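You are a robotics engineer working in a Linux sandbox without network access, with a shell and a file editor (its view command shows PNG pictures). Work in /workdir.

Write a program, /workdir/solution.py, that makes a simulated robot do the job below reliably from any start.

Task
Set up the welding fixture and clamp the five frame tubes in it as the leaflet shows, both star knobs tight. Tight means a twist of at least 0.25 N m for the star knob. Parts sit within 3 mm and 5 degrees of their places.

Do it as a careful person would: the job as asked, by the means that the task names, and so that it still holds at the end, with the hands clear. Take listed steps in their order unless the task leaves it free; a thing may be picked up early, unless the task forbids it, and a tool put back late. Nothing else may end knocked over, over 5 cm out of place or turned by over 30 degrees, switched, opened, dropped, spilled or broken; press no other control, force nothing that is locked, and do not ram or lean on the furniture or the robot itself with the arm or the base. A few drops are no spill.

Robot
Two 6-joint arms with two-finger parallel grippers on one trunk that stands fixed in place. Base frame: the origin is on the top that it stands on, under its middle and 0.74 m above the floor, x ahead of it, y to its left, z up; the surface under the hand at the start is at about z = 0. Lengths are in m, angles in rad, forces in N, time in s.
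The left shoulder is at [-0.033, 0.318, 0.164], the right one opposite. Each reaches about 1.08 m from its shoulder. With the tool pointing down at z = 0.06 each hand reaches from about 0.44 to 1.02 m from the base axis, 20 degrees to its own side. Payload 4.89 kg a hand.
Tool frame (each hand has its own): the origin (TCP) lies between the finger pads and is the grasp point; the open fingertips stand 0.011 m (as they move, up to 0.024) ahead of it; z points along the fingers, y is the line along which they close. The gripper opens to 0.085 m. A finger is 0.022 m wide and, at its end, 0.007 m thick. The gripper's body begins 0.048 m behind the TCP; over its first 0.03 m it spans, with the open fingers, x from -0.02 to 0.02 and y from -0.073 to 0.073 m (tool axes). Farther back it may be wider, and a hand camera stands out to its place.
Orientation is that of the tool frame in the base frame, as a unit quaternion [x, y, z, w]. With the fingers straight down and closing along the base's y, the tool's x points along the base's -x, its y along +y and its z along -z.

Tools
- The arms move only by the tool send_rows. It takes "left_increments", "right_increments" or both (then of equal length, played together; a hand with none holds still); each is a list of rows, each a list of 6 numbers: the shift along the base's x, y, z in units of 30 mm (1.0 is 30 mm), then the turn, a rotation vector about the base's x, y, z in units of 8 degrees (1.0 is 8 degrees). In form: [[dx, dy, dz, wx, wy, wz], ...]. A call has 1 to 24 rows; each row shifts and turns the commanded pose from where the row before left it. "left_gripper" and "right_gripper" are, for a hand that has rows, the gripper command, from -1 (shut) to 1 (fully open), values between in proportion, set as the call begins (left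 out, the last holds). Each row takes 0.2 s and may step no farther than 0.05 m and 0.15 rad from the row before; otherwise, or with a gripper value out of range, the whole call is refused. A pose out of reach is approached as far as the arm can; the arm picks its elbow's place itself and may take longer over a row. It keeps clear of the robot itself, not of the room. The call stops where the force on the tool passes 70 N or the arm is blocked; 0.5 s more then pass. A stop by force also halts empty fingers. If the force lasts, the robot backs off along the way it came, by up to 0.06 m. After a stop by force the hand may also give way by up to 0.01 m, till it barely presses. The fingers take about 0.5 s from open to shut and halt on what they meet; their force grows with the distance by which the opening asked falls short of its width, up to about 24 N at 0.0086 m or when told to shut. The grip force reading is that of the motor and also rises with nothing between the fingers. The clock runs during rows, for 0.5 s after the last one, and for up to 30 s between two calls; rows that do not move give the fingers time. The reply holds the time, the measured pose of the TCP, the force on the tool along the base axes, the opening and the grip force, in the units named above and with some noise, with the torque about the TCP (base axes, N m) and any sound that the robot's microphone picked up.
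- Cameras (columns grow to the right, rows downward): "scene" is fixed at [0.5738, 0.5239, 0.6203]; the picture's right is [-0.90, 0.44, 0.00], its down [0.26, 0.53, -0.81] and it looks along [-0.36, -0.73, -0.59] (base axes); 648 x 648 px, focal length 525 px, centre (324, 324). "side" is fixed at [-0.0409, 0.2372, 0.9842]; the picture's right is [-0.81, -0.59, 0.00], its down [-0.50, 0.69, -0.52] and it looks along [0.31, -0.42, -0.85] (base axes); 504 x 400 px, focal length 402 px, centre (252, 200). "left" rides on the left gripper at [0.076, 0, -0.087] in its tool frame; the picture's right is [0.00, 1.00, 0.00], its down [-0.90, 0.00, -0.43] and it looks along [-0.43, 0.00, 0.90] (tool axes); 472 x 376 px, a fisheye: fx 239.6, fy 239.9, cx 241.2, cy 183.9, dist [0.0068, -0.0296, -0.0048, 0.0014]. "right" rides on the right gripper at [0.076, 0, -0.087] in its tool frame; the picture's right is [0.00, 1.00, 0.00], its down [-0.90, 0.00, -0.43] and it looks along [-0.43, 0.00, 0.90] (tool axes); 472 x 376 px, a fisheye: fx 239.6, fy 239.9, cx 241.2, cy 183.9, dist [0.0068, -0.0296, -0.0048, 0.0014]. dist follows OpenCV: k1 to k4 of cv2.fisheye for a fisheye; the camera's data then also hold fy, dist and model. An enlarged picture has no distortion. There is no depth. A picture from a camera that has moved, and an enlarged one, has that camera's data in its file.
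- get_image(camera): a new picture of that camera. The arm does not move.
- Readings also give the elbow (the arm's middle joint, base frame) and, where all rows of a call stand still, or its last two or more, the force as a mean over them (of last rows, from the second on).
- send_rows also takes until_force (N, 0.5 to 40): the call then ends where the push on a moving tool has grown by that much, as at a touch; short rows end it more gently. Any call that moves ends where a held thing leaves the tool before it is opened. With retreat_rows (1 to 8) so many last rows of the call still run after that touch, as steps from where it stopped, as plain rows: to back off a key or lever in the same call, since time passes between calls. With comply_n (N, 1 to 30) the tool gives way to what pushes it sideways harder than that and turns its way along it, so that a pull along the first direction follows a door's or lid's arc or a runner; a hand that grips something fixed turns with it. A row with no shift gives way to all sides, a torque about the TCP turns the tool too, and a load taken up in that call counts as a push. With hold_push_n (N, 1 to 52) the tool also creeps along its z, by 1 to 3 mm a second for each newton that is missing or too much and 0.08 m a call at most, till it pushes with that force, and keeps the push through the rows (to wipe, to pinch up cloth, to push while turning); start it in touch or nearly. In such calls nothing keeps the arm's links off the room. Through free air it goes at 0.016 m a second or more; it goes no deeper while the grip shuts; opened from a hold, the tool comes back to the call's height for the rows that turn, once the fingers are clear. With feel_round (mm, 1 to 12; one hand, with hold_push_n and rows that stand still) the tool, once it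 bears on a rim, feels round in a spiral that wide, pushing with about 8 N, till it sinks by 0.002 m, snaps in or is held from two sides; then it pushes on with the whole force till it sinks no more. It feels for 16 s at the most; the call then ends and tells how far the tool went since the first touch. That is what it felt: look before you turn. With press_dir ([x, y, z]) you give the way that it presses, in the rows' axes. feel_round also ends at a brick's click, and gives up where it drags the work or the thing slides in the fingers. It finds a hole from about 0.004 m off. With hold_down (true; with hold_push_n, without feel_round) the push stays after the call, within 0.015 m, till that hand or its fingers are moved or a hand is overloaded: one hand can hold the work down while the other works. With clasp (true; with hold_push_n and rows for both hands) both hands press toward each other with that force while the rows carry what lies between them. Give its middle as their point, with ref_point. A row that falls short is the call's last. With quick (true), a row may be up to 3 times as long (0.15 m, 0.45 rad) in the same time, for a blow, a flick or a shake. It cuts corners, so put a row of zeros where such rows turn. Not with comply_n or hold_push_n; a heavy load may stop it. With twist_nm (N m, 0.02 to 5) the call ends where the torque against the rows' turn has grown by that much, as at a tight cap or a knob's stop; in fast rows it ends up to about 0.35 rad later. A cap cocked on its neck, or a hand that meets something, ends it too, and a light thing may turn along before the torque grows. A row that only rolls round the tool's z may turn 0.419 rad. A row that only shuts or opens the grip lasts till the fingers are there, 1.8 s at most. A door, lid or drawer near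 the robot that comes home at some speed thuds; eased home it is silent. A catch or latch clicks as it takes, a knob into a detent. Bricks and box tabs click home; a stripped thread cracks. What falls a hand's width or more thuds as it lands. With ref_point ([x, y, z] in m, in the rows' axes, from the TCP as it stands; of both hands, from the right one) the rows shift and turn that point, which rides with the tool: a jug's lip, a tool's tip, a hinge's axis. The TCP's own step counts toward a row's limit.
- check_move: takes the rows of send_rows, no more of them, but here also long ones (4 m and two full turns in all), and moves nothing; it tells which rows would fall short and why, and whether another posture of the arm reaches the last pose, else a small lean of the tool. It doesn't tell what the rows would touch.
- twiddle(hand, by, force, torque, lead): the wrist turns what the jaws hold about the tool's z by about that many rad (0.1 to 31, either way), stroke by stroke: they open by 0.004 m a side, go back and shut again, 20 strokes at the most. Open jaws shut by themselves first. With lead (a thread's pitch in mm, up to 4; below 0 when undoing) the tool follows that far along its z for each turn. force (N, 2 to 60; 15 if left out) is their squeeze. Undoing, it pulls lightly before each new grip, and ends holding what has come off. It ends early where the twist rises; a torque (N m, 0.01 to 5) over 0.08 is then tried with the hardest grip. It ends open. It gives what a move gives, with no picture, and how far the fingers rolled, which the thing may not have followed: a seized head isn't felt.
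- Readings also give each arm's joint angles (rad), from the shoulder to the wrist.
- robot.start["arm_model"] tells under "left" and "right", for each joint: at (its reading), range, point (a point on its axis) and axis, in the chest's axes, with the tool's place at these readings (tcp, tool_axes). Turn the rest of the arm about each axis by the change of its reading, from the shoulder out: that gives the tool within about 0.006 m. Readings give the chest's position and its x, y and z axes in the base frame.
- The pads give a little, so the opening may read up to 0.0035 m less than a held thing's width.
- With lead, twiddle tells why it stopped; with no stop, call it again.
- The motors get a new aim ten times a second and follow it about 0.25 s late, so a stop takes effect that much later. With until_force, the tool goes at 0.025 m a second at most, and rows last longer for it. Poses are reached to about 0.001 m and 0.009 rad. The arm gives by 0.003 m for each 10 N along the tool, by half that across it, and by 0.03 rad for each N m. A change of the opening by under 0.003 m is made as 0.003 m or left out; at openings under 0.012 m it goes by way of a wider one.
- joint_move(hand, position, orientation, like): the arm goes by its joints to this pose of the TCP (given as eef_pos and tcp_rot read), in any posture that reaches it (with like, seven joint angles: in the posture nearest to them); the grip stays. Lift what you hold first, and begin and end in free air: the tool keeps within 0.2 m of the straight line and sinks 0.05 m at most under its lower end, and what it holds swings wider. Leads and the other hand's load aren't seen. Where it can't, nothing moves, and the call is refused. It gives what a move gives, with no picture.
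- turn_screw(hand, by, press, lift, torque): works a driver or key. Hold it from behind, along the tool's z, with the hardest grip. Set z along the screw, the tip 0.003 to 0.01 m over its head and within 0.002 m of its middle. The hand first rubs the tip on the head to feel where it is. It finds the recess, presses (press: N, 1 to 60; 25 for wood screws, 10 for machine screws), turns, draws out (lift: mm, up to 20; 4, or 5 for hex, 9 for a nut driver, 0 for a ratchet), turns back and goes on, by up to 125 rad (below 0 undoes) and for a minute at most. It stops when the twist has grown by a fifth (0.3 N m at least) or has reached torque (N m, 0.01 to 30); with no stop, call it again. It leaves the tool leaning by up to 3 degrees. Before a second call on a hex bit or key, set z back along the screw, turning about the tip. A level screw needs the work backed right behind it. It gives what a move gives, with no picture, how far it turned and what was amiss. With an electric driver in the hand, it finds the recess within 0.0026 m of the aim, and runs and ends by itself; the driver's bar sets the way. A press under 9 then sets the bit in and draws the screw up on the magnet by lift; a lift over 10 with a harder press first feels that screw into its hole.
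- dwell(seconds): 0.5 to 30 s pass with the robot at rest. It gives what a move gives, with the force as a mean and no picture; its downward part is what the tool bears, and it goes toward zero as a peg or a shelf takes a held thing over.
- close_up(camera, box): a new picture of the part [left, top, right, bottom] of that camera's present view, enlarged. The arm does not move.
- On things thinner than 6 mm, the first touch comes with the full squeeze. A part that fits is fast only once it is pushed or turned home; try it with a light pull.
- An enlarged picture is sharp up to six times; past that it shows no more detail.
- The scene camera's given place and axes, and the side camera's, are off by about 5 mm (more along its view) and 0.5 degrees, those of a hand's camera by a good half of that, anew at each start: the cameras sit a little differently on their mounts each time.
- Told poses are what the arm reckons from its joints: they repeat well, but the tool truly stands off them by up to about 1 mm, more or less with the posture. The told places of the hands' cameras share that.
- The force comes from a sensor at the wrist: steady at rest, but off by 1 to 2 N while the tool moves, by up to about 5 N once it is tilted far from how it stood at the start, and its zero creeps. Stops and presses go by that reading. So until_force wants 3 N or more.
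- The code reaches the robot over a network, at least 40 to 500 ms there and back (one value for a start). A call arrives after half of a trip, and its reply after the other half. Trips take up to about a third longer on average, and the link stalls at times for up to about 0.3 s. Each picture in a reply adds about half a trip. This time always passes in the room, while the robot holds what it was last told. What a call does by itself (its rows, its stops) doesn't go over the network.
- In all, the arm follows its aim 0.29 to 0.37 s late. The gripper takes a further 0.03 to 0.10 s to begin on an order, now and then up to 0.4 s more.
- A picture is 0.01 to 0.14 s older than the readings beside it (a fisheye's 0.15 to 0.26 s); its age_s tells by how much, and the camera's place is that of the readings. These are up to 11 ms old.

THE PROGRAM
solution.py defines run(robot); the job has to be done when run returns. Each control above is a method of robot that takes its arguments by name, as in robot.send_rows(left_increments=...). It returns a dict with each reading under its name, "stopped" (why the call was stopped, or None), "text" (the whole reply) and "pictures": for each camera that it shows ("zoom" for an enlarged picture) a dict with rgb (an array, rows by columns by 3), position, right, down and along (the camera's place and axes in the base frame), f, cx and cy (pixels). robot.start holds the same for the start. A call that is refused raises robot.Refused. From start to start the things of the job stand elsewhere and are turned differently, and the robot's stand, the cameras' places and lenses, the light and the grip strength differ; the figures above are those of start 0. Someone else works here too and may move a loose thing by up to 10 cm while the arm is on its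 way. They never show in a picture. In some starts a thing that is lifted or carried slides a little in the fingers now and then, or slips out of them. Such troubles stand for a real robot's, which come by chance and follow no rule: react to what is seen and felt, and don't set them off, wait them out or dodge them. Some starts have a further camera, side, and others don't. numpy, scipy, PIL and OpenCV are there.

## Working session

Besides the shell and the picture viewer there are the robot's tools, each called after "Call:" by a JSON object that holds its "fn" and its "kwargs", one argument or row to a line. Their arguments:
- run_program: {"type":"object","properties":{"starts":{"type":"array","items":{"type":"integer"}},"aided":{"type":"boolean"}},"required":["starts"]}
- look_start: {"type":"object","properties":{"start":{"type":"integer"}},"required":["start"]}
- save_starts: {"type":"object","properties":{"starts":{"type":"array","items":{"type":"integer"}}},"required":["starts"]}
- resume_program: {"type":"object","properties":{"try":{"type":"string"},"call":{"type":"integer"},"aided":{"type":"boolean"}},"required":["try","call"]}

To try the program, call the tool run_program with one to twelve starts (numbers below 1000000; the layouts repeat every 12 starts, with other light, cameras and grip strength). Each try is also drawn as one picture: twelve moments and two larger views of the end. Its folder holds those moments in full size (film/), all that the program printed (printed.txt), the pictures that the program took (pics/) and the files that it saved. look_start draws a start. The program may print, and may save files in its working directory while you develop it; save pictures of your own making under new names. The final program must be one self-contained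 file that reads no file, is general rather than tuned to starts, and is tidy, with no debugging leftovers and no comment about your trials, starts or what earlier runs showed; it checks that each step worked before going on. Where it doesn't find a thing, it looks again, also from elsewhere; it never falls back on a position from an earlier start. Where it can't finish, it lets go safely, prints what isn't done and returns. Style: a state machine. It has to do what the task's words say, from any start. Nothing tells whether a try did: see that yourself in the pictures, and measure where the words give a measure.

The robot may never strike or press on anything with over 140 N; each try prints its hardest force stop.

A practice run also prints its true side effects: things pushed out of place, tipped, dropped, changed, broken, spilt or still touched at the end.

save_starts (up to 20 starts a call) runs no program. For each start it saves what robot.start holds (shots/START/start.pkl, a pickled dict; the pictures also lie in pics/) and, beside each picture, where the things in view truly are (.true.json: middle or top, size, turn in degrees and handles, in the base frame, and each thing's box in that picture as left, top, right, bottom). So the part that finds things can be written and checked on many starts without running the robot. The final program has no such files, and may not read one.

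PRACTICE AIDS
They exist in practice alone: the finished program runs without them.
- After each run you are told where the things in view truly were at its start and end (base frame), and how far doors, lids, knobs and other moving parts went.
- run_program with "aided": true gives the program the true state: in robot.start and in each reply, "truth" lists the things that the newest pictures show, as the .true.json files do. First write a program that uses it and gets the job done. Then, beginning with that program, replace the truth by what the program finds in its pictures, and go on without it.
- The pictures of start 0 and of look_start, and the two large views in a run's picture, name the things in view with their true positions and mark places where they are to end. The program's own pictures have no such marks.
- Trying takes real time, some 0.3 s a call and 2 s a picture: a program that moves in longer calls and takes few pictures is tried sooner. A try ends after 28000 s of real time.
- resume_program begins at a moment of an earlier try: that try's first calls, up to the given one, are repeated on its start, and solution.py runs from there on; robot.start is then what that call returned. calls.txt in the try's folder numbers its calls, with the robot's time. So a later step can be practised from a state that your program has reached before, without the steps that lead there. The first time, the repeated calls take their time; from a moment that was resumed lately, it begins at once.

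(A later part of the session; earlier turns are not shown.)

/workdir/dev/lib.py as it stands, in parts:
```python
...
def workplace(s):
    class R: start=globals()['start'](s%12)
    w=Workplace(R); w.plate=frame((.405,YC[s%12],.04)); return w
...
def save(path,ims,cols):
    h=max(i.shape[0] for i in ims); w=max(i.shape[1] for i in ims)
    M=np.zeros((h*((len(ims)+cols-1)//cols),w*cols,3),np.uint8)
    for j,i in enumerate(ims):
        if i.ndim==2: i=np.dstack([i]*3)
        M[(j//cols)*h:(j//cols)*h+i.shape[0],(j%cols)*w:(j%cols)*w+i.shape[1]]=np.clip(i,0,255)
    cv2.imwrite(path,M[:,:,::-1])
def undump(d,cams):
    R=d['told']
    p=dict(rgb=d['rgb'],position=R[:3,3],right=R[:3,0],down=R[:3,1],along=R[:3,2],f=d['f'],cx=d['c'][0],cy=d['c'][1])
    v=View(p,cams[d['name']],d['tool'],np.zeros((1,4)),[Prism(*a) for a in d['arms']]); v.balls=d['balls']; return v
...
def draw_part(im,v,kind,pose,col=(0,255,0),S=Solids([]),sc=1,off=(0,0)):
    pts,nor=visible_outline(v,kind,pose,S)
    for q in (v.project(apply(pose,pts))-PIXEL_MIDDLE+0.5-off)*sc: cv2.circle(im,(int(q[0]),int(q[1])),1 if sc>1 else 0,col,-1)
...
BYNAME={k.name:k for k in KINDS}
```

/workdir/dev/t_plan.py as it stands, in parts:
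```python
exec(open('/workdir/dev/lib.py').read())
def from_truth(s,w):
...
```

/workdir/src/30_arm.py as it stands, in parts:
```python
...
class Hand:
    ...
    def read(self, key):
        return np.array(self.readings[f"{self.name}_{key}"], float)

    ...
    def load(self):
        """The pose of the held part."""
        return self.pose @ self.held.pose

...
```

```bash
cd /workdir; cat src/60_workplace.py src/70_plans.py; cat dev/lib.py
```

```text
# ------------------------------------------------------------------ the workplace

DOWN = -Z


def leaning(azimuth, lean):
    """A line of sight that leans off the vertical."""
    return np.array([np.sin(lean) * np.cos(azimuth), np.sin(lean) * np.sin(azimuth), -np.cos(lean)])


class Workplace:
    """The two hands and what is known of the bench; moves and looks that avoid collisions."""

    def __init__(self, robot):
        self.robot, self.readings = robot, dict(robot.start)
        self.hands = [Hand(robot, name, self.readings) for name in HANDS]
        self.rng = np.random.default_rng(1)
        self.plate = None
        self.parts = []                 # all that are known, but for a held one
        self.choose_parking()

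    def choose_parking(self):
        """Each arm waits swung as far round its own side as the room allows."""
        postures = np.array([(swung, -0.1, 1.55, 1.45, np.pi / 2, 0) for swung in np.linspace(0, -2.5, 26)])
        for hand in self.hands:
            slack = Space(hand.arm, Solids(self.furniture()), hand_balls(FULL_OPENING)).slack(postures)
            hand.parking = postures[max(np.argmin(np.r_[slack > 0, False]) - 1, 0)]

    def other(self, hand):
        return self.hands[hand is self.hands[0]]

    def furniture(self):
        if self.plate is None:
            return mast() + UNSEEN_BENCH
        return mast() + fixture(self.plate) + surroundings(self.plate)

    def things(self, but=None):
        return self.furniture() + [p for part in self.parts if part is not but for p in part.prisms()]

    @contextmanager
    def without(self, part):
        """The bench as it will be once a part has been taken away."""
        parts, self.parts = self.parts, [other for other in self.parts if other is not part]
        try:
            yield
        finally:
            self.parts = parts

    def whereabouts(self, part):
        """The middle of a part in the base frame, whether it is held or not."""
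        holder = [hand.pose for hand in self.hands if hand.held is part]
        return apply(holder[0], part.middle) if holder else part.middle

    def obstacles(self, hand, but=None):
        """What a hand has to keep clear of, with the other arm parked."""
        other = self.other(hand)
        return Solids(self.things(but) + other.arm.prisms(other.parking))

    def space(self, hand):
        other = self.other(hand)
        return Space(hand.arm, Solids(self.things() + other.arm.prisms(other.joints)), hand.carried())

    def travel(self, hand, pose):
        """Bring a hand to a pose through free air."""
        q, allowed = hand.arm.solve(pose)
        if not allowed[0]:
            raise Trouble(f"a pose is out of the {hand.name} arm's reach")
        *way, last = self.space(hand).path(hand.joints, q[0], self.rng)
        for posture in way:
            hand.glide(posture)
        hand.glide(last, pose)

    def rise(self, hand):
        """Lift a hand straight up until it is free to travel."""
        poses = np.array([shifted(hand.aim, Z * lift) for lift in np.arange(0, 0.13, 0.01)])
        q, allowed = hand.arm.solve(poses)
        count = np.argmin(np.r_[allowed, False])
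        if count:
            best = np.argmax(np.minimum(self.space(hand).slack(q[:count]), 0))
            if best:
                hand.line(poses[best], step=0.005, until_force=25)

    def park(self, hand):
        if np.abs(hand.joints - hand.parking).max() > 0.1:
            self.travel(hand, hand.arm.forward(hand.parking)[0][0])

    def call_on(self, hand):
        """Make room for a hand."""
        self.park(self.other(hand))

    def snap(self, hand, points):
        """A picture of the points from where the hand is."""
        hand.follow([hand.aim])
        reply = self.robot.close_up(camera=hand.name, box=hand.camera.box(hand.pose, points))
        other = self.other(hand)
        arms = hand.arm.prisms(hand.joints, 0.008)[:-2] + other.arm.prisms(other.joints, 0.008)
        return View(reply["pictures"]["zoom"], hand.camera, hand.pose, finger_balls(hand.width), arms)

    def viewpoint(self, hand, points, distance, sight=DOWN, yaw=None):
        """The cost and tool pose of the best look at the points, as near to the wish as can be."""
        sights = [sight, DOWN] + [leaning(a, lean) for lean in (0.3, 0.6, 0.9) for a in np.arange(8) * np.pi / 4]
        middle, poses, costs = points.mean(0), [], []
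        for way, farther, k in itertools.product(sights, (1, 1.35), range(8)):
            heading = k * np.pi / 4 + (yaw or 0)
            pose = turn(swing(DOWN, way)) @ tool_down((0, 0, 0), heading) @ turn(Y * 0.15)
            eye = middle - way * distance * farther
            poses.append(shifted(pose, eye - apply(pose, hand.camera.mount[:3, 3])))
            costs.append(3 * angle(way, sight) + 2 * (farther - 1) + (yaw is not None) * min(k, 8 - k))
        q, allowed = hand.arm.solve(poses)
        solids = self.obstacles(hand)
        allowed[allowed] = Space(hand.arm, solids, hand_balls(FULL_OPENING)).slack(q[allowed]) > 0
        costs = np.array(costs) + 0.4 * np.abs(q - hand.joints) @ Arm.LEVERS
        best = np.inf, None
        for k in sorted(np.flatnonzero(allowed), key=costs.__getitem__):
            if costs[k] >= best[0]:
                break
            eye = apply(poses[k], hand.camera.mount[:3, 3])
            blockers = Solids(solids.prisms + hand.arm.prisms(q[k], 0.008)[:-2])
            hidden = blockers.first_hit(eye, unit(points - eye)) < length(points - eye) - 0.003
            if costs[k] + 6 * hidden.mean() < best[0]:
                best = costs[k] + 6 * hidden.mean(), poses[k]
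        return best

    def look(self, points, distance, hand=None, margin=0.0, **wish):
        """Move a hand, or the better placed one, to look at the points. None if it cannot."""
        options = [(*self.viewpoint(h, points, distance, **wish), h) for h in ([hand] if hand else self.hands)]
        _, pose, hand = min(options, key=lambda option: option[0])
        if pose is None:
            return None
        self.call_on(hand)
        self.travel(hand, pose)
        return self.snap(hand, np.vstack([points + margin * way for way in (X, Y, -X, -Y)]))


# ------------------------------------------------------------------ planning a transfer

MOST_TILT = np.radians(52)
SPARES = ((0.008, 0.9), (0.014, 0.3), (0.022, 0.0))         # fingers wider than the part, and the cost
LIFTS = np.array([0, 0.01, 0.022, 0.036, 0.05, 0.065, 0.08, 0.1, 0.12])


@dataclass
class Berth:
    """A tool pose to which the hand can come straight down."""

    pose: np.ndarray
    opening: float
    lift: float
    cost: float

    @property
    def hover(self):
        return shifted(self.pose, Z * self.lift)


@dataclass
class Goal:
    """Poses, in the plate's frame, any of which will do for a part. Without a place it is set aside."""

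    poses: np.ndarray
    cost: float = 0.0
    place: Place = None


@dataclass
class Plan:
    hand: Hand
    part: Part
    grip: np.ndarray            # the tool in the part's frame
    width: float
    pick: Berth
    target: np.ndarray          # the part in the plate's frame
    drop: Berth
    goal: Goal
    cost: float

    @property
    def place(self):
        return self.goal.place


@cache
def all_grips(kind):
    """Every way to hold a kind of part: tool poses in its frame, widths and costs."""
    own, grips = Solids(kind.body + kind.pegs), []
    for point, axis, width, cost in kind.grips:
        balls = hand_balls(width + 0.008)
        downward = X if axis[2] == 1 else unit(axis[2] * axis - Z)
        for k, side, (rank, (ahead, aside)) in itertools.product(range(24), (1, -1), enumerate(kind.depths)):
            y, z = side * axis, apply(turn(axis * k * np.pi / 12), downward)
            pose = frame(point, np.c_[np.cross(y, z), y, z]) @ frame((aside, 0, ahead - fingertip(width)))
            if np.min(own.distance(apply(pose, balls[:, :3])) - balls[:, 3]) > 0.002:
                grips.append((pose, width, cost + 0.6 * rank))
    return tuple(map(np.array, zip(*grips)))


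def berth(arm, solids, pose, width, load):
    """The best opening and height from which to come down to a tool pose, or None."""
    q, allowed = arm.solve([shifted(pose, Z * lift) for lift in LIFTS])
    q, options = q[:np.argmin(np.r_[allowed, False])], []
    for spare, cost in SPARES if len(q) > 3 else ():
        balls = hand_balls(width, width + spare)
        free = Space(arm, solids, np.vstack([balls, load])).slack(q[3:]) > -0.004
        top = 3 + np.argmax(free)
        tool, links = arm.clearance(q[:top], balls, solids)
        if not free.any() or tool.min() < 0.0008 or links.min() < 0.008:
            break
        heights = apply(pose, balls[:, :3])[:, 2] - balls[:, 3]
        cramp = np.max(0.6 * np.minimum(heights - heights.min(), 0.012) - tool, initial=0)
        cost += 200 * cramp + 40 * max(0.025 - links.min(), 0)
        options.append(Berth(pose, width + spare, LIFTS[top], cost))
    return min(options, key=lambda option: option.cost, default=None)


def strain(arm, poses, most_tilt, tilt_cost):
    """Joint angles for tool poses and how awkward they are; infinite where the arm cannot."""
    tilt = np.arccos(np.clip(-poses[:, 2, 2], -1, 1))
    q, cost = np.zeros((len(poses), 6)), np.full(len(poses), np.inf)
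    sound = np.flatnonzero((tilt < most_tilt) & (np.abs(poses[:, 2, 1]) < 0.45))
    if len(sound):
        q[sound], allowed = arm.solve(poses[sound])
        sound = sound[allowed]
        margin = np.minimum(q[sound] - arm.limits[:, 0], arm.limits[:, 1] - q[sound])
        cost[sound] = tilt_cost * tilt[sound] + 5 * np.maximum(0.3 - margin, 0).sum(1)
    return q, cost


class Planner:
    """Chooses the hand, the grip and the target for a part."""

    def __init__(self, work):
        self.work = work
        self.spurned = []               # (hand, tool pose) at which something went wrong

    def to_places(self, places):
        return [Goal(place.pose @ np.array(place.kind.alike), place=place) for place in places]

    def aside(self, part, hand, taker):
        """Goals on free spots of the bench that suit a hand, and the one that takes the part from there."""
        kind, plate = part.kind, self.work.plate
        spots = np.array(list(itertools.product(np.arange(-0.32, 0.28, 0.03), np.arange(-0.52, 0.53, 0.03), [0.012 - PLATE_TOP])))
        reaches = [length(apply(plate, spots)[:, :2] - h.arm.shoulder[:2]) for h in (hand, taker)]
        solids = Solids(self.work.things(but=part))
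        room = solids.distance(apply(plate, spots))
        costs = 15 * np.maximum(np.abs(np.array(reaches) - 0.55) - 0.2, 0).sum(0) + 30 * (0.1 - room)
        costs += length(apply(plate, spots) - self.work.whereabouts(part)) + 0.5 * length(spots)
        alike, goals, used = np.array(kind.alike[::1 + len(kind.alike) // 9]), [], []
        for k in sorted(np.flatnonzero(room > 0.035), key=costs.__getitem__):
            if len(used) < 6 and all(length(spots[k] - spot) > 0.07 for spot in used):
                before = len(goals)
                for (rank, rest), yaw in itertools.product(enumerate(kind.rests), np.arange(8) * np.pi / 4):
                    pose = kind.resting(rest, yaw, *spots[k, :2], -PLATE_TOP)
                    skin = apply(plate @ pose, kind.skin)
                    gap = solids.distance(skin).min()
                    if gap > 0.022 and over(BENCH, plate, skin).all():
                        goals.append(Goal(pose @ alike, costs[k] + 8 * rank + 20 * max(0.05 - gap, 0)))
                used += [spots[k]] * (len(goals) > before)
        return goals

    def plan(self, hand, part, goals, limit=np.inf):
        """The cheapest way for a hand to bring a part to one of the goals, or None."""
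        kind, arm = part.kind, hand.arm
        if part is hand.held:
            grips, widths, costs = inverse(part.pose)[None], np.array([hand.width]), np.zeros(1)
            q = hand.joints[None]
        else:
            grips, widths, costs = all_grips(kind)
            q, extra = strain(arm, part.pose @ grips, MOST_TILT, 2)
            costs = costs + extra + self._spite(hand, part.pose @ grips) + 0.1 * np.abs(q - hand.joints) @ Arm.LEVERS
            grips, widths, costs, q = (a[costs < limit] for a in (grips, widths, costs, q))
        rows = []
        for goal in goals if len(grips) else ():
            screwed = goal.place is not None and kind is KNOB
            drops = (self.work.plate @ goal.poses[:, None] @ grips).reshape(-1, 4, 4)
            ends, extra = strain(arm, drops, 0.12 if screwed else MOST_TILT, 8 if kind in TUBES else 5)
            extra += screwed * 0.5 * (np.pi + ends[:, 5] * arm.mirror[1]) + self._spite(hand, drops)
            n, g = np.divmod(np.arange(len(drops)), len(grips))
            total = goal.cost + costs[g] + extra + 0.1 * np.abs(ends - q[g]) @ Arm.LEVERS
            rows += [(total[k], g[k], goal.poses[n[k]], drops[k], goal) for k in np.flatnonzero(total < limit)]
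        solids, berths, best = self.work.obstacles(hand, but=part), {}, None

        def berth_at(pose, g):
            key = tuple(np.round(pose[:3].ravel(), 3))
            if key not in berths:
                berths[key] = berth(arm, solids, pose, widths[g], kind.balls(inverse(grips[g])))
            return berths[key]

        for cost, g, target, pose, goal in sorted(rows, key=lambda row: row[0]):
            if cost >= limit or len(berths) > 500:
                break
            pick = Berth(hand.pose, 0, 0, 0) if part is hand.held else berth_at(part.pose @ grips[g], g)
            drop = pick and berth_at(pose, g)
            if drop and cost + pick.cost + drop.cost < limit:
                limit = cost + pick.cost + drop.cost
                best = Plan(hand, part, grips[g], widths[g], pick, target, drop, goal, limit)
        return best

    def _spite(self, hand, poses):
        """What it costs to try again near poses that failed."""
        cost = np.zeros(len(poses))
        for who, pose in self.spurned:
            if who is hand:
                near = length(poses[:, :3, 3] - pose[:3, 3]) < 0.05
                cost += near * (0.5 + 2 * (length((poses - pose)[:, :3, :3].reshape(-1, 9)) < 0.3))
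        return cost

    def direct(self, parts, places, hands):
        """The cheapest plan that brings one of the parts to one of the places, or None."""
        best, goals = None, self.to_places(places)
        for hand, part in itertools.product(hands, parts):
            best = self.plan(hand, part, goals, best.cost if best else DEAREST) or best
        return best

    def relay(self, part, places, hands):
        """A plan that sets a part aside; if possible so that it can go to one of the places from there."""
        spot = apply(self.work.plate, places[0].pose[:3, 3] if places else np.zeros(3))
        taker = min(self.work.hands, key=lambda h: abs(length(spot[:2] - h.arm.shoulder[:2]) - 0.55))
        fallback = None
        for hand in sorted(hands, key=lambda h: h is not taker):
            goals = self.aside(part, hand, taker)
            for _ in range(10):
                plan = self.plan(hand, part, goals)
                if plan is None:
                    break
                with self.work.without(part):
                    if not places or self.direct([Part(part.kind, self.work.plate @ plan.target)], places, self.work.hands):
                        return plan
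                fallback = fallback or plan
                goals = [goal for goal in goals if goal is not plan.goal]
        return fallback

    def best(self, parts, places, hands):
        """A plan for one of the parts: straight to one of the places, or else by way of the bench."""
        relays = (self.relay(part, places, hands) for part in sorted(parts, key=lambda part: part.failures))
        return self.direct(parts, places, hands) or next(filter(None, relays), None)


import pickle,glob,json,sys,time
exec(''.join(open(f).read() for f in sorted(glob.glob('/workdir/src/*.py'))))
np.set_printoptions(precision=4,suppress=True,linewidth=200)
YC=[-.34,-.44,-.09,-.04,-.54,-.14,-.44,-.54,-.44,-.54,-.44,-.04]
def start(s): return pickle.load(open(f'/workdir/shots/{s}/start.pkl','rb'))
def workplace(s):
    class R: start=globals()['start'](s%12)
    w=Workplace(R); w.plate=frame((.405,YC[s%12],.04)); return w
class NoCam: error=np.eye(4); name='fixed'
def fixed_view(p): return View(p,NoCam,np.eye(4),np.zeros((1,4)),[])
def draw_prisms(im,view,prisms,col=(0,255,0),sc=1):
    for p in prisms:
        a,b=p.ring(-p.half[2]),p.ring(p.half[2])
        segs=[(a[i-1],a[i]) for i in range(len(a))]+[(b[i-1],b[i]) for i in range(len(a))]+[(a[i],b[i]) for i in range(0,len(a),max(1,len(a)//4))]
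        for u,v in segs:
            P=np.linspace(u,v,12); ok=apply(inverse(view.pose),P)[:,2]>0.03
            if ok.sum()>1:
                uv=view.project(P[ok])*sc-0.5
                cv2.polylines(im,[np.int32(np.clip(uv,-1e4,1e4)*16)],False,col,1,cv2.LINE_AA,4)
def save(path,ims,cols):
    h=max(i.shape[0] for i in ims); w=max(i.shape[1] for i in ims)
    M=np.zeros((h*((len(ims)+cols-1)//cols),w*cols,3),np.uint8)
    for j,i in enumerate(ims):
        if i.ndim==2: i=np.dstack([i]*3)
        M[(j//cols)*h:(j//cols)*h+i.shape[0],(j%cols)*w:(j%cols)*w+i.shape[1]]=np.clip(i,0,255)
    cv2.imwrite(path,M[:,:,::-1])
def undump(d,cams):
    R=d['told']
    p=dict(rgb=d['rgb'],position=R[:3,3],right=R[:3,0],down=R[:3,1],along=R[:3,2],f=d['f'],cx=d['c'][0],cy=d['c'][1])
    v=View(p,cams[d['name']],d['tool'],np.zeros((1,4)),[Prism(*a) for a in d['arms']]); v.balls=d['balls']; return v
def load_survey(path):
    s=int(path.rstrip('/').split('start')[1]); D=pickle.load(open(path+'/survey.pkl','rb')); w=workplace(s)
    cams={h.name:h.camera for h in w.hands}
    for n,c in cams.items(): c.error=D['error'][n]
    w.plate=D['plate']
    return w,{k:[undump(d,cams) for d in v] for k,v in D['cal'].items()},[undump(d,cams) for d in D['survey']],[undump(d,cams) for d in D['search']]
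def truth(s):
    out=[]
    for f in sorted(glob.glob(f'/workdir/shots/{s%12}/pics/*.true.json')):
        for t in json.load(open(f))['things']:
            if not any(t['name']==o['name'] and length(np.subtract(t['centre'],o['centre']))<0.005 for o in out): out.append(t)
    return out
def draw_part(im,v,kind,pose,col=(0,255,0),S=Solids([]),sc=1,off=(0,0)):
    pts,nor=visible_outline(v,kind,pose,S)
    for q in (v.project(apply(pose,pts))-PIXEL_MIDDLE+0.5-off)*sc: cv2.circle(im,(int(q[0]),int(q[1])),1 if sc>1 else 0,col,-1)
def crop(v,kind,pose,size=240,S=Solids([]),layer=None):
    m=apply(pose,kind.middle); c=v.project(m); r=int(min(kind.size,0.08)*1.5*v.scale(m))+4
    o=np.int32(c)-r; src=v.rgb if layer is None else np.uint8(np.dstack([layer*255]*3))
    big=cv2.copyMakeBorder(src,1000,1000,1000,1000,cv2.BORDER_CONSTANT)[o[1]+1000:o[1]+1000+2*r,o[0]+1000:o[0]+1000+2*r]
    if big.shape[0]!=2*r or big.shape[1]!=2*r: return np.zeros((size,size,3),np.uint8)
    im=cv2.resize(big,(size,size),interpolation=cv2.INTER_CUBIC); draw_part(im,v,kind,pose,(0,255,0),S,size/(2*r),o); return im
BYNAME={k.name:k for k in KINDS}
```

```bash
cd /workdir; ls runs/013_start3; cut -c1-230 runs/013_start3/trace.txt | tail -120
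```

```text
calls.txt
checks.pkl
film
film.png
fits.pkl
pics
printed.txt
solution.py
trace.txt
views
      232 send_rows {'until_force': 10} [ 0.477  -0.0418  0.0688] F [ 0.9 -3.  -0.8] T [0.25 0.11 0.02] w 0.0247 left joints allow a turn about the tool's z of: [5.236, -0.873]
      233 send_rows {'until_force': 6} [ 0.4808 -0.0419  0.0684] F [-0.4 -1.1 -2.6] T [0.05 0.02 0.01] w 0.0247 left joints allow a turn about the tool's z of: [5.236, -0.873] stopped in row 8 (left hand): TOUCH
      234 send_rows {'until_force': 8} [ 0.4807 -0.0419  0.0684] F [ 0.1 -0.5 -2.3] T [-0.09  0.01 -0.03] w 0.0247 left joints allow a turn about the tool's z of: [5.236, -0.873] stopped in row 4 (left hand): TOUCH
release call 234 clock 537.6
      235 send_rows {'left_gripper': np.float64(0.10588235294117632)} [ 0.4807 -0.0419  0.0683] F [ 0.4 -0.5  0.6] T [0.05 0.04 0.01] w 0.0475 left joints allow a turn about the tool's z of: [5.236, -0.873]
      236 send_rows {'until_force': 15} [ 0.4804 -0.0415  0.1046] F [ 0.9 -0.6  0.1] T [ 0.07  0.11 -0.01] w 0.0475 left joints allow a turn about the tool's z of: [5.236, -0.873]
verify call 236 clock 541.8
   verify v49 long tube score 0.58 at [ 0.4812 -0.0402  0.0513] truth_err [ 0.2 -1.2 -1.7] tilt 0
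choose call 239 clock 546.6
   plan right long tube [0.226 0.129 0.013] -> step 3, long tube 2 of 2 cost 0.9 tilt 0/0
inspect call 239 clock 546.6
   inspect v50 long tube score 0.86 at [0.2271 0.1304 0.0125] truth_err [ 1.1  0.4 -0.5] tilt 0
   plan right long tube [0.227 0.13  0.013] -> step 3, long tube 2 of 2 cost 0.5 tilt 0/0
approach call 247 clock 578.0
      248 send_rows {'right_gripper': np.float64(-0.08235294117647063)} [0.309  0.1866 0.273 ] F [ 1.1 -1.4 -1.5] T [ 0.17  0.18 -0.08] w 0.0395 right joints allow a turn about the tool's z of: [3.665, -2.269]
   approach v51 long tube score 0.76 at [0.2266 0.13   0.0114] truth_err [ 0.6 -0.  -1.6] tilt 0
grasp call 251 clock 584.4
      253 send_rows {'until_force': 6} [0.2264 0.1295 0.0562] F [ 0.4 -1.  -0.2] T [0.16 0.07 0.03] w 0.0395 right joints allow a turn about the tool's z of: [3.491, -2.443]
      254 send_rows {'until_force': 5} [0.2266 0.13   0.0283] F [ 0.2 -0.5 -0.3] T [0.06 0.04 0.04] w 0.0395 right joints allow a turn about the tool's z of: [3.491, -2.443]
      255 send_rows {'right_gripper': -1.0} [0.2264 0.1299 0.0284] F [-0.2  0.1  0. ] T [0.2  0.07 0.08] w 0.0247 right joints allow a turn about the tool's z of: [3.491, -2.443]
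      256 send_rows {'until_force': 25} [0.2258 0.1291 0.0937] F [ 0.3 -0.9 -4.8] T [ 0.14  0.05 -0.01] w 0.0247 right joints allow a turn about the tool's z of: [3.491, -2.443]
carry call 256 clock 596.9
gauge call 257 clock 599.8
   held v52 score 0.38 shift [-0.1 -0.1 -4.5] turn [-0.   0.5 -0. ] truth_err [ 0.4 -0.   3.4] tilt 0
carry call 259 clock 601.0
gauge call 260 clock 603.5
   held v53 score 0.40 shift [ 0.1  0.1 -0.2] turn [ 0.   0.2 -0. ] truth_err [ 0.1 -0.   4. ] tilt 0
seat call 262 clock 604.7
      263 send_rows {'until_force': 10} [ 0.3327 -0.0467  0.1012] F [ 0.1 -0.6 -4. ] T [0.07 0.04 0.  ] w 0.0247 right joints allow a turn about the tool's z of: [3.84, -2.094]
      264 send_rows {'until_force': 8} [ 0.3335 -0.0465  0.0872] F [ 0.5 -0.8 -3.7] T [0.1  0.09 0.03] w 0.0247 right joints allow a turn about the tool's z of: [3.84, -2.094]
      265 send_rows {'until_force': 4} [ 0.3331 -0.0385  0.0867] F [ 0.4 -1.2 -4.3] T [0.11 0.06 0.01] w 0.0247 right joints allow a turn about the tool's z of: [3.84, -2.094] stopped in row 11 (right hand): TOUCH
      266 send_rows {'until_force': 10} [ 0.333  -0.0402  0.0773] F [ 0.3 -1.5 -3.7] T [0.1  0.04 0.05] w 0.0247 right joints allow a turn about the tool's z of: [3.84, -2.094]
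      267 send_rows {'until_force': 10} [ 0.333  -0.0399  0.0685] F [-0.5 -1.4  2.5] T [0.05 0.05 0.  ] w 0.0247 right joints allow a turn about the tool's z of: [3.84, -2.094]
      268 send_rows {'until_force': 6} [ 0.3324 -0.0401  0.0684] F [-0.2 -1.4 -0.4] T [0.21 0.08 0.03] w 0.0247 right joints allow a turn about the tool's z of: [3.84, -2.094] stopped in row 4 (right hand): TOUCH
      269 send_rows {'until_force': 8} [ 0.3323 -0.0402  0.0685] F [ 0.5 -0.6 -3.7] T [0.11 0.07 0.01] w 0.0247 right joints allow a turn about the tool's z of: [3.84, -2.094] stopped in row 4 (right hand): TOUCH
   >> seat: the long tube stopped 4 mm above its place
   TROUBLE
recover call 269 clock 619.1
      271 send_rows {'until_force': 25} [ 0.3326 -0.0402  0.1085] F [ 0.2 -0.2 -4.7] T [0.06 0.02 0.  ] w 0.0247 right joints allow a turn about the tool's z of: [3.84, -2.094]
carry call 272 clock 624.6
gauge call 273 clock 626.4
   held v54 score 0.38 shift [-0.1 -0.1 -0.3] turn [-0.  -0.1  0. ] truth_err [ 0.3 -0.5  3.5] tilt 0
seat call 275 clock 627.8
      276 send_rows {'until_force': 10} [ 0.3331 -0.0333  0.1009] F [ 0.1 -0.7 -4. ] T [0.11 0.   0.03] w 0.0247 right joints allow a turn about the tool's z of: [3.84, -2.094]
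      277 send_rows {'until_force': 8} [ 0.3328 -0.0334  0.0873] F [ 0.4 -0.4 -4. ] T [0.07 0.07 0.02] w 0.0247 right joints allow a turn about the tool's z of: [3.84, -2.094]
      278 send_rows {'until_force': 4} [ 0.3327 -0.0427  0.0872] F [-0.3  0.2 -4.4] T [ 0.14 -0.03  0.  ] w 0.0247 right joints allow a turn about the tool's z of: [4.014, -2.094] stopped in row 13 (right hand): TOUCH
      279 send_rows {'until_force': 10} [ 0.3325 -0.0411  0.0768] F [ 0.4  0.  -3.1] T [0.08 0.05 0.  ] w 0.0247 right joints allow a turn about the tool's z of: [3.84, -2.094]
      280 send_rows {'until_force': 10} [ 0.3328 -0.0415  0.0683] F [-0.7 -1.3  3.7] T [ 0.06  0.18 -0.03] w 0.0247 right joints allow a turn about the tool's z of: [3.84, -2.094]
      281 send_rows {'until_force': 6} [ 0.3294 -0.0413  0.0683] F [ 0.  -0.4 -0.3] T [ 0.08  0.08 -0.02] w 0.0247 right joints allow a turn about the tool's z of: [3.84, -2.094] stopped in row 5 (right hand): TOUCH
      282 send_rows {'until_force': 8} [ 0.3299 -0.0412  0.0685] F [-0.1 -0.8 -2.1] T [ 0.05  0.09 -0.02] w 0.0247 right joints allow a turn about the tool's z of: [3.84, -2.094] stopped in row 2 (right hand): TOUCH
   >> seat: the long tube stopped 4 mm above its place
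   TROUBLE
recover call 282 clock 643.0
      284 send_rows {'until_force': 25} [ 0.3296 -0.0414  0.1085] F [ 0.6 -0.8 -4.4] T [0.12 0.09 0.  ] w 0.0247 right joints allow a turn about the tool's z of: [3.84, -2.094]
carry call 285 clock 648.7
gauge call 286 clock 650.4
   held v55 score 0.38 shift [0.  0.  0.2] turn [0.  0.3 0. ] truth_err [-0.2  0.1  3.5] tilt 0
seat call 288 clock 651.7
      289 send_rows {'until_force': 10} [ 0.3327 -0.0469  0.1004] F [ 0.3 -0.5 -4.2] T [0.06 0.08 0.01] w 0.0247 right joints allow a turn about the tool's z of: [3.84, -2.094]
      290 send_rows {'until_force': 8} [ 0.3328 -0.0469  0.0865] F [ 0.4 -0.8 -3.9] T [0.12 0.06 0.02] w 0.0247 right joints allow a turn about the tool's z of: [3.84, -2.094]
      291 send_rows {'until_force': 4} [ 0.3331 -0.0386  0.0865] F [ 1.  -1.3 -4. ] T [ 0.06  0.16 -0.02] w 0.0247 right joints allow a turn about the tool's z of: [3.84, -2.094] stopped in row 12 (right hand): TOUCH
      292 send_rows {'until_force': 10} [ 0.3329 -0.0401  0.0767] F [ 0.4 -0.8 -3.4] T [0.08 0.04 0.01] w 0.0247 right joints allow a turn about the tool's z of: [3.84, -2.094]
      293 send_rows {'until_force': 10} [ 0.3328 -0.0401  0.0683] F [-0.5 -1.2  2.4] T [-0.03  0.04 -0.02] w 0.0247 right joints allow a turn about the tool's z of: [3.84, -2.094]
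      294 send_rows {'until_force': 6} [ 0.3321 -0.0401  0.0682] F [-2.2 -2.9  3.2] T [0.17 0.08 0.1 ] w 0.0247 right joints allow a turn about the tool's z of: [3.84, -2.094] stopped in row 4 (right hand): TOUCH
      295 send_rows {'until_force': 8} [ 0.3324 -0.0402  0.0682] F [ 0.  -1.  -3.7] T [0.19 0.   0.01] w 0.0247 right joints allow a turn about the tool's z of: [3.84, -2.094] stopped in row 3 (right hand): TOUCH
   >> seat: the long tube stopped 4 mm above its place
   TROUBLE
recover call 295 clock 666.2
      297 send_rows {'until_force': 25} [ 0.3324 -0.0402  0.1086] F [ 0.2 -0.4 -4.4] T [0.06 0.01 0.  ] w 0.0247 right joints allow a turn about the tool's z of: [3.84, -2.094]
put_aside call 298 clock 671.6
   plan right long tube [-0.     0.     0.012] -> [-0.29 -0.01 -0.03] cost 1.5 tilt 1/1
carry call 298 clock 671.6
gauge call 299 clock 674.7
   held v56 score 0.60 shift [-0.   0.1 -0.1] turn [0.  0.1 0. ] truth_err [-1.  -0.5  3.2] tilt 0
seat call 301 clock 675.9
      302 send_rows {'until_force': 10} [ 0.1148 -0.0497  0.0894] F [ 0.4 -0.7 -4.1] T [0.12 0.06 0.  ] w 0.0247 right joints allow a turn about the tool's z of: [2.793, -3.316]
      303 send_rows {'until_force': 8} [ 0.1152 -0.0495  0.0441] F [ 0.6 -0.7 -3.3] T [0.09 0.12 0.02] w 0.0247 right joints allow a turn about the tool's z of: [2.793, -3.316]
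      304 send_rows {'until_force': 3.5} [ 0.1153 -0.0498  0.0285] F [ 0.6 -0.3 -3.6] T [0.05 0.1  0.03] w 0.0247 right joints allow a turn about the tool's z of: [2.793, -3.316] stopped in row 14 (right hand): TOUCH
release call 304 clock 684.5
      305 send_rows {'right_gripper': np.float64(0.09882352941176453)} [ 0.1153 -0.0498  0.0284] F [ 0.  -0.9 -0.5] T [0.15 0.02 0.02] w 0.0464 right joints allow a turn about the tool's z of: [2.793, -3.316]
      306 send_rows {'until_force': 15} [ 0.1148 -0.0501  0.0938] F [ 0.  -0.6 -1.3] T [0.09 0.   0.01] w 0.0464 right joints allow a turn about the tool's z of: [2.793, -3.316]
choose call 306 clock 689.9
   plan right long tube [ 0.115 -0.051  0.013] -> step 3, long tube 2 of 2 cost 0.1 tilt 0/0
inspect call 306 clock 689.9
   inspect v57 long tube score 0.84 at [ 0.1169 -0.0503  0.0125] truth_err [ 0.9 -1.3 -0.5] tilt 0
   plan right long tube [ 0.117 -0.05   0.013] -> step 3, long tube 2 of 2 cost 0.2 tilt 0/0
approach call 309 clock 694.2
      310 send_rows {'right_gripper': np.float64(0.10588235294117632)} [ 0.2146 -0.0626  0.2732] F [ 1.  -1.1 -1.8] T [ 0.18  0.18 -0.03] w 0.0464 right joints allow a turn about the tool's z of: [3.142, -2.793]
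   approach v58 long tube score 0.84 at [ 0.1161 -0.05    0.0106] truth_err [ 0.1 -1.  -2.4] tilt 0
grasp call 313 clock 700.5
      315 send_rows {'until_force': 6} [ 0.1157 -0.0497  0.0552] F [ 0.1 -0.6  0. ] T [0.08 0.04 0.01] w 0.0464 right joints allow a turn about the tool's z of: [2.793, -3.316]
      316 send_rows {'until_force': 5} [ 0.1158 -0.0497  0.0272] F [ 0.  -0.7 -0.7] T [0.1  0.   0.04] w 0.0464 right joints allow a turn about the tool's z of: [2.793, -3.316]
      317 send_rows {'right_gripper': -1.0} [ 0.1157 -0.0497  0.0274] F [ 0.  -0.8 -0.8] T [ 0.17 -0.04  0.03] w 0.0247 right joints allow a turn about the tool's z of: [2.793, -3.316]
      318 send_rows {'until_force': 25} [ 0.1157 -0.0502  0.0922] F [ 0.3 -0.7 -5.2] T [0.11 0.06 0.01] w 0.0247 right joints allow a turn about the tool's z of: [2.793, -3.316]
carry call 318 clock 713.2
gauge call 319 clock 716.3
   held v59 score 0.39 shift [ 0.1  0.1 -5.2] turn [ 0. -0.  0.] truth_err [-0.2 -1.   3.5] tilt 0
put_aside call 321 clock 717.5
   >> put_aside: there is no spot to put the long tube down
   plan right long tube [0.    0.    0.012] -> step 3, long tube 2 of 2 cost 0.2 tilt 0/0
   TROUBLE
recover call 321 clock 717.5
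carry call 323 clock 721.3
gauge call 324 clock 723.1
   held v60 score 0.37 shift [ 0.1 -0.  -0.2] turn [-0.  0.  0.] truth_err [-0.2 -1.1  3.7] tilt 0
put_aside call 326 clock 724.3
   >> put_aside: there is no spot to put the long tube down
   plan right long tube [0.    0.    0.011] -> step 3, long tube 2 of 2 cost 0.2 tilt 0/0
   TROUBLE
recover call 326 clock 724.3
carry call 328 clock 728.0
gauge call 329 clock 729.8
   held v61 score 0.37 shift [-0.1  0.  -0.3] turn [0.  0.1 0. ] truth_err [-0.3 -0.7  3.8] tilt 1
put_aside call 331 clock 731.0
   >> put_aside: there is no spot to put the long tube down
   plan right long tube [0.    0.    0.011] -> step 3, long tube 2 of 2 cost 0.2 tilt 0/0
finish call 331 clock 731.0
report call 334 clock 744.6
   >> Not done: step 3, long tube 2 of 2; step 4, short tube 1 of 2; step 4, short tube 2 of 2; step 5, stop pin 1 of 4; step 5, stop pin 2 of 4; step 5, stop pin 3 of 4; step 5, stop pin 4 of 4; step 6, short tube 1 of 1; step 7,
   >> real 569s troubles 6
```

```bash
cd /workdir; grep -n "held v" runs/013_start3/trace.txt | cut -c1-150; cat > dev/showfits.py <<'E'
exec(open('/workdir/dev/lib.py').read())
run=sys.argv[1]; s=int(run.split('start')[1]); w=workplace(s); cams={h.name:h.camera for h in w.hands}
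F=pickle.load(open(f'/workdir/runs/{run}/fits.pkl','rb')); ims=[]
for n in map(int,sys.argv[2:]):
    d=pickle.load(open(f'/workdir/runs/{run}/views/{n}.pkl','rb')); v=undump(d,cams); v.camera.error=d['error']; v.camera.grey=d['grey']
    im=v.rgb.copy()
    if d['held']: draw_part(im,v,BYNAME[d['held'][0]],v.tool@d['held'][1],(255,0,0))
    for m,k,p in F:
        if m==n: draw_part(im,v,BYNAME[k],p,(0,255,0))
    cv2.putText(im,f"{n} {d['state']}",(4,14),0,0.5,(255,255,0),1); ims.append(im)
save('/workdir/v/fits.png',ims,min(len(ims),3))
E
python dev/showfits.py 013_start3 48 51 52 56 59 49
```

```text
20:   held v32 score 0.90 shift [-1.9  0.5  0.1] turn [0.  0.8 0. ] truth_err [ 1.1  0.6 -2.1] tilt 1
52:   held v36 score 0.83 shift [-0.9 -0.2  0.9] turn [-0.  -0.3  0. ] truth_err [-0.9 -0.1 -2. ] tilt 0
85:   held v40 score 0.90 shift [-1.   0.4  0.7] turn [ 0.   0.8 -0. ] truth_err [ 1.9  0.1 -2.1] tilt 1
110:   held v44 score 0.96 shift [ 0.  -0.3 -0.2] turn [ 0.   0.3 -0. ] truth_err [-0.3  0.2 -2.8] tilt 1
135:   held v48 score 0.43 shift [-0.6 -0.3 -2.1] turn [-0.   0.7 -0. ] truth_err [ 0.3 -1.6  1.3] tilt 0
164:   held v52 score 0.38 shift [-0.1 -0.1 -4.5] turn [-0.   0.5 -0. ] truth_err [ 0.4 -0.   3.4] tilt 0
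167:   held v53 score 0.40 shift [ 0.1  0.1 -0.2] turn [ 0.   0.2 -0. ] truth_err [ 0.1 -0.   4. ] tilt 0
182:   held v54 score 0.38 shift [-0.1 -0.1 -0.3] turn [-0.  -0.1  0. ] truth_err [ 0.3 -0.5  3.5] tilt 0
197:   held v55 score 0.38 shift [0.  0.  0.2] turn [0.  0.3 0. ] truth_err [-0.2  0.1  3.5] tilt 0
214:   held v56 score 0.60 shift [-0.   0.1 -0.1] turn [0.  0.1 0. ] truth_err [-1.  -0.5  3.2] tilt 0
237:   held v59 score 0.39 shift [ 0.1  0.1 -5.2] turn [ 0. -0.  0.] truth_err [-0.2 -1.   3.5] tilt 0
245:   held v60 score 0.37 shift [ 0.1 -0.  -0.2] turn [-0.  0.  0.] truth_err [-0.2 -1.1  3.7] tilt 0
253:   held v61 score 0.37 shift [-0.1  0.  -0.3] turn [0.  0.1 0. ] truth_err [-0.3 -0.7  3.8] tilt 1
```

View /workdir/v/fits.png

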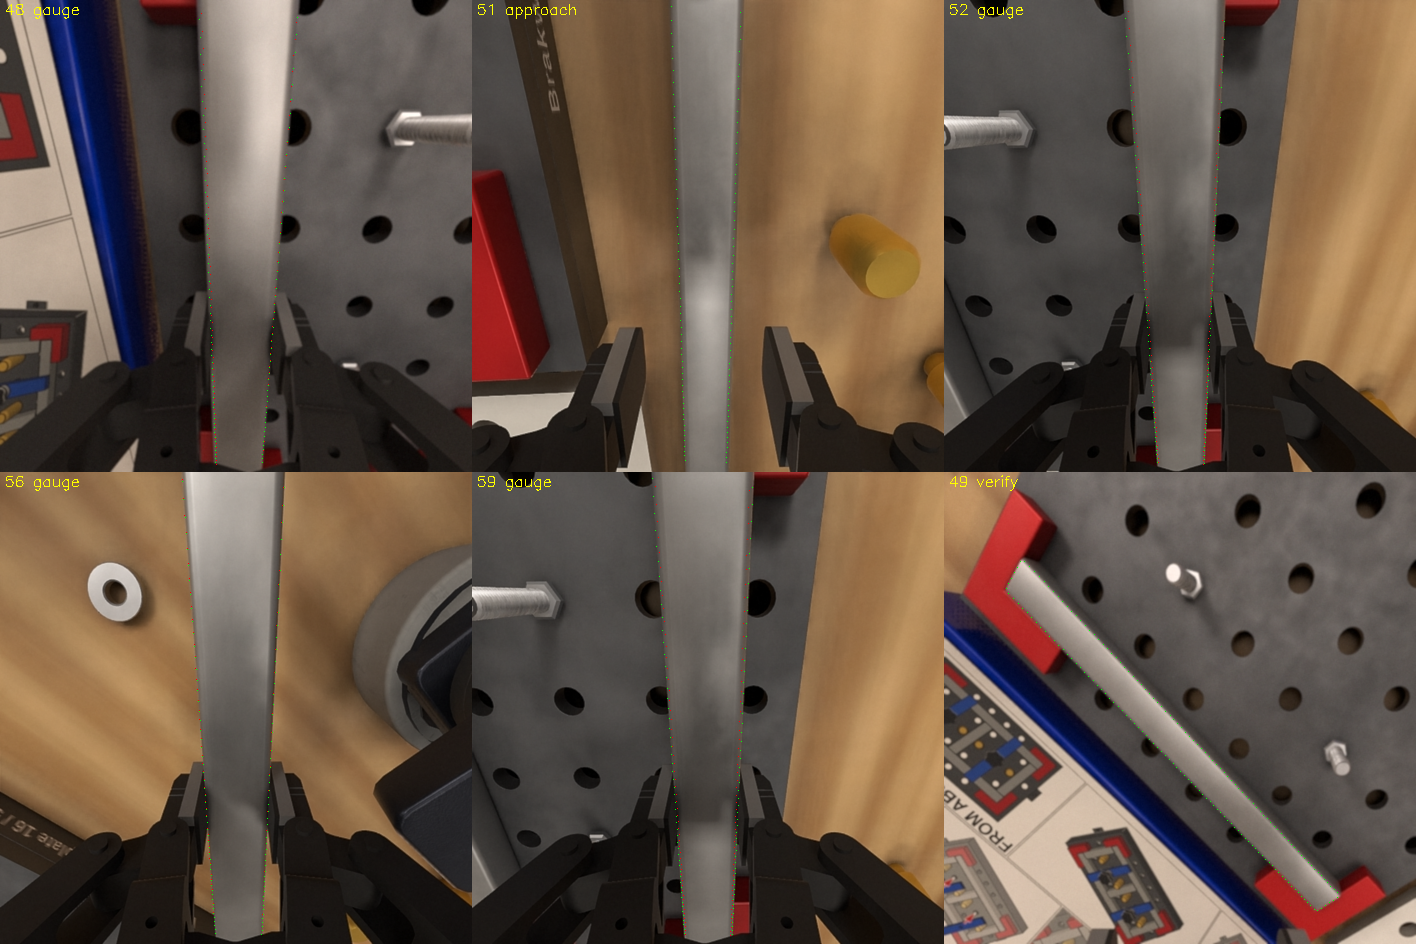

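```bash
cd /workdir; for d in runs/011_* runs/012* runs/013*; do echo $d $(stat -c %y $d/solution.py | cut -c12-19) $(stat -c %y $d/printed.txt | cut -c12-19) $(ls -t --time-style=+%T -l $d/pics | awk 'NR==2{print $6} END{print $6}'); done; grep -n "^choose\|^survey\|^calib\|^find" runs/013_start3/trace.txt; head -5 runs/013_start3/calls.txt; sed -n 1,48p runs/013_start3/trace.txt | cut -c1-200
```

```text
runs/011_start0 14:51:22 14:53:50 00:00:00 00:00:00
runs/011_start1 14:51:23 14:54:04 00:00:00 00:00:00
runs/011_start10 14:51:57 14:54:24 00:00:00 00:00:00
runs/011_start11 14:52:34 14:55:16 00:00:00 00:00:00
runs/011_start2 14:51:21 14:54:13 00:00:00 00:00:00
runs/011_start3 14:51:21 14:54:24 00:00:00 00:00:00
runs/011_start4 14:51:57 14:54:02 00:00:00 00:00:00
runs/011_start5 14:51:58 14:54:36 00:00:00 00:00:00
runs/011_start6 14:52:36 14:55:04 00:00:00 00:00:00
runs/011_start7 14:51:59 14:53:57 00:00:00 00:00:00
runs/011_start8 14:52:34 14:54:55 00:00:00 00:00:00
runs/011_start9 14:52:35 14:54:50 00:00:00 00:00:00
runs/012_start0 15:18:19 15:19:07 00:00:00 00:00:00
runs/013_start3 15:30:57 15:40:28 00:00:00 00:00:00
1:find_fixture call 0 clock 0.0
2:calibrate call 7 clock 13.3
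3:survey call 46 clock 112.5
5:choose call 106 clock 237.6
30:choose call 131 clock 319.6
63:choose call 157 clock 372.1
95:choose call 182 clock 424.5
120:choose call 210 clock 490.0
149:choose call 239 clock 546.6
222:choose call 306 clock 689.9
1 2.8 s send_rows
2 6.8 s send_rows
3 8.0 s send_rows
4 8.4 s close_up
5 12.1 s send_rows
find_fixture call 0 clock 0.0
calibrate call 7 clock 13.3
survey call 46 clock 112.5
   known [('lock', 0.73), ('lock', 0.66), ('lock', 0.63), ('lock', 0.54), ('tube', 0.75), ('tube', 0.66), ('tube', 0.84), ('tube', 0.79), ('tube', 0.78), (' pin', 0.93), (' pin', 0.9), (' pin', 0.67),
choose call 106 clock 237.6
   plan right corner block [0.377 0.239 0.029] -> step 2, corner block 2 of 4 cost 0.3 tilt 0/0
inspect call 106 clock 237.6
   inspect v30 corner block score 0.61 at [0.3761 0.2402 0.029 ] truth_err [-0.9  0.2  0. ] tilt 0
   plan right corner block [0.376 0.24  0.029] -> step 2, corner block 2 of 4 cost 0.2 tilt 0/0
approach call 111 clock 278.4
      112 send_rows {'right_gripper': np.float64(0.08235294117647052)} [0.342  0.1638 0.184 ] F [-0.7  0.5  0.5] T [-0.04 -0.04  0.  ] w 0.046 right joints allow a turn about the tool's z of: [0.524, 
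   approach v31 corner block score 0.73 at [0.3768 0.2399 0.0271] truth_err [-0.2 -0.2 -1.9] tilt 0
grasp call 115 clock 284.6
      117 send_rows {'until_force': 6} [0.4023 0.2454 0.0717] F [ 0.5 -0.2 -0.5] T [0.06 0.08 0.03] w 0.046 right joints allow a turn about the tool's z of: [0.524, -5.411]
      118 send_rows {'until_force': 5} [0.4023 0.2454 0.0438] F [-0.1 -0.1 -0.7] T [0.04 0.   0.02] w 0.046 right joints allow a turn about the tool's z of: [0.524, -5.411]
      119 send_rows {'right_gripper': -1.0} [0.4023 0.2454 0.0439] F [-0.3 -0.8  0.4] T [0.05 0.09 0.04] w 0.0239 right joints allow a turn about the tool's z of: [0.524, -5.411]
      120 send_rows {'until_force': 25} [0.4021 0.2452 0.1085] F [ 0.   0.  -3.8] T [0.07 0.   0.  ] w 0.0239 right joints allow a turn about the tool's z of: [0.524, -5.411]
carry call 120 clock 297.5
gauge call 121 clock 301.7
   held v32 score 0.90 shift [-1.9  0.5  0.1] turn [0.  0.8 0. ] truth_err [ 1.1  0.6 -2.1] tilt 1
seat call 123 clock 303.0
      124 send_rows {'until_force': 10} [0.4733 0.1349 0.1043] F [ 0.1  0.  -2.8] T [0.04 0.05 0.03] w 0.0239 right joints allow a turn about the tool's z of: [2.269, -3.665]
      125 send_rows {'until_force': 8} [0.4731 0.1352 0.0947] F [-0.2  0.  -2.7] T [0.06 0.02 0.02] w 0.0239 right joints allow a turn about the tool's z of: [2.269, -3.665]
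      126 send_rows {'until_force': 8} [0.4742 0.135  0.0661] F [ 3.4 -0.2  1.2] T [-0.01  0.06  0.07] w 0.0239 right joints allow a turn about the tool's z of: [2.269, -3.665]
release call 126 clock 310.3
      127 send_rows {'right_gripper': np.float64(0.08235294117647052)} [0.4743 0.135  0.0661] F [ 0.  -0.2 -0.7] T [0.01 0.   0.03] w 0.0464 right joints allow a turn about the tool's z of: [2.269, -3
      128 send_rows {'until_force': 15} [0.4732 0.1347 0.1002] F [-0.1 -0.6 -1.4] T [0.11 0.01 0.  ] w 0.0464 right joints allow a turn about the tool's z of: [2.269, -3.665]
verify call 128 clock 315.0
   verify v33 corner block score 0.97 at [0.4808 0.1103 0.0505] truth_err [ 0.8  0.3 -0.5] tilt 0
choose call 131 clock 319.6
   plan right corner block [0.48  0.239 0.029] -> step 2, corner block 4 of 4 cost 0.2 tilt 0/0
inspect call 131 clock 319.6
   inspect v34 corner block score 0.53 at [0.4817 0.2396 0.029 ] truth_err [-0.3 -0.4  0. ] tilt 0
   inspect v34 corner block score 0.55 at [0.4816 0.2375 0.0436] truth_err [-1.8 -1.  14.9] tilt 0
   inspect v34 corner block score 0.09 at [0.391  0.2908 0.0436] 
   inspect v34 corner block score 0.16 at [0.4838 0.1953 0.0436] 
   inspect v34 corner block score 0.12 at [0.5301 0.2366 0.0436] 
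   inspect v34 corner block score 0.53 at [0.4817 0.2396 0.029 ] truth_err [-0.3 -0.4  0. ] tilt 0
   inspect v34 corner block score 0.26 at [0.4816 0.1896 0.029 ] 
   inspect v34 corner block score 0.22 at [0.5316 0.2394 0.029 ] 
   plan right corner block [0.482 0.24  0.029] -> step 2, corner block 4 of 4 cost 0.2 tilt 0/0
approach call 135 clock 326.4
      136 send_rows {'right_gripper': np.float64(0.08235294117647052)} [0.555  0.1793 0.1839] F [-0.3 -0.4 -1.1] T [ 0.13 -0.03  0.02] w 0.0464 right joints allow a turn about the tool's z of: [2.443,
   approach v35 corner block score 0.72 at [0.4819 0.24   0.0275] truth_err [-0.  -0.1 -1.5] tilt 0
grasp call 139 clock 332.5
      141 send_rows {'until_force': 6} [0.4771 0.2154 0.0719] F [ 0.2  0.  -0.8] T [0.04 0.03 0.03] w 0.0464 right joints allow a turn about the tool's z of: [2.094, -3.84]
      142 send_rows {'until_force': 5} [0.4772 0.2156 0.0436] F [ 0.2  0.  -0.8] T [0.03 0.04 0.03] w 0.0464 right joints allow a turn about the tool's z of: [2.094, -3.84]
      143 send_rows {'right_gripper': -1.0} [0.4771 0.2154 0.0439] F [ 0.2  0.  -0.7] T [0.09 0.16 0.02] w 0.0239 right joints allow a turn about the tool's z of: [2.094, -3.84]
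```

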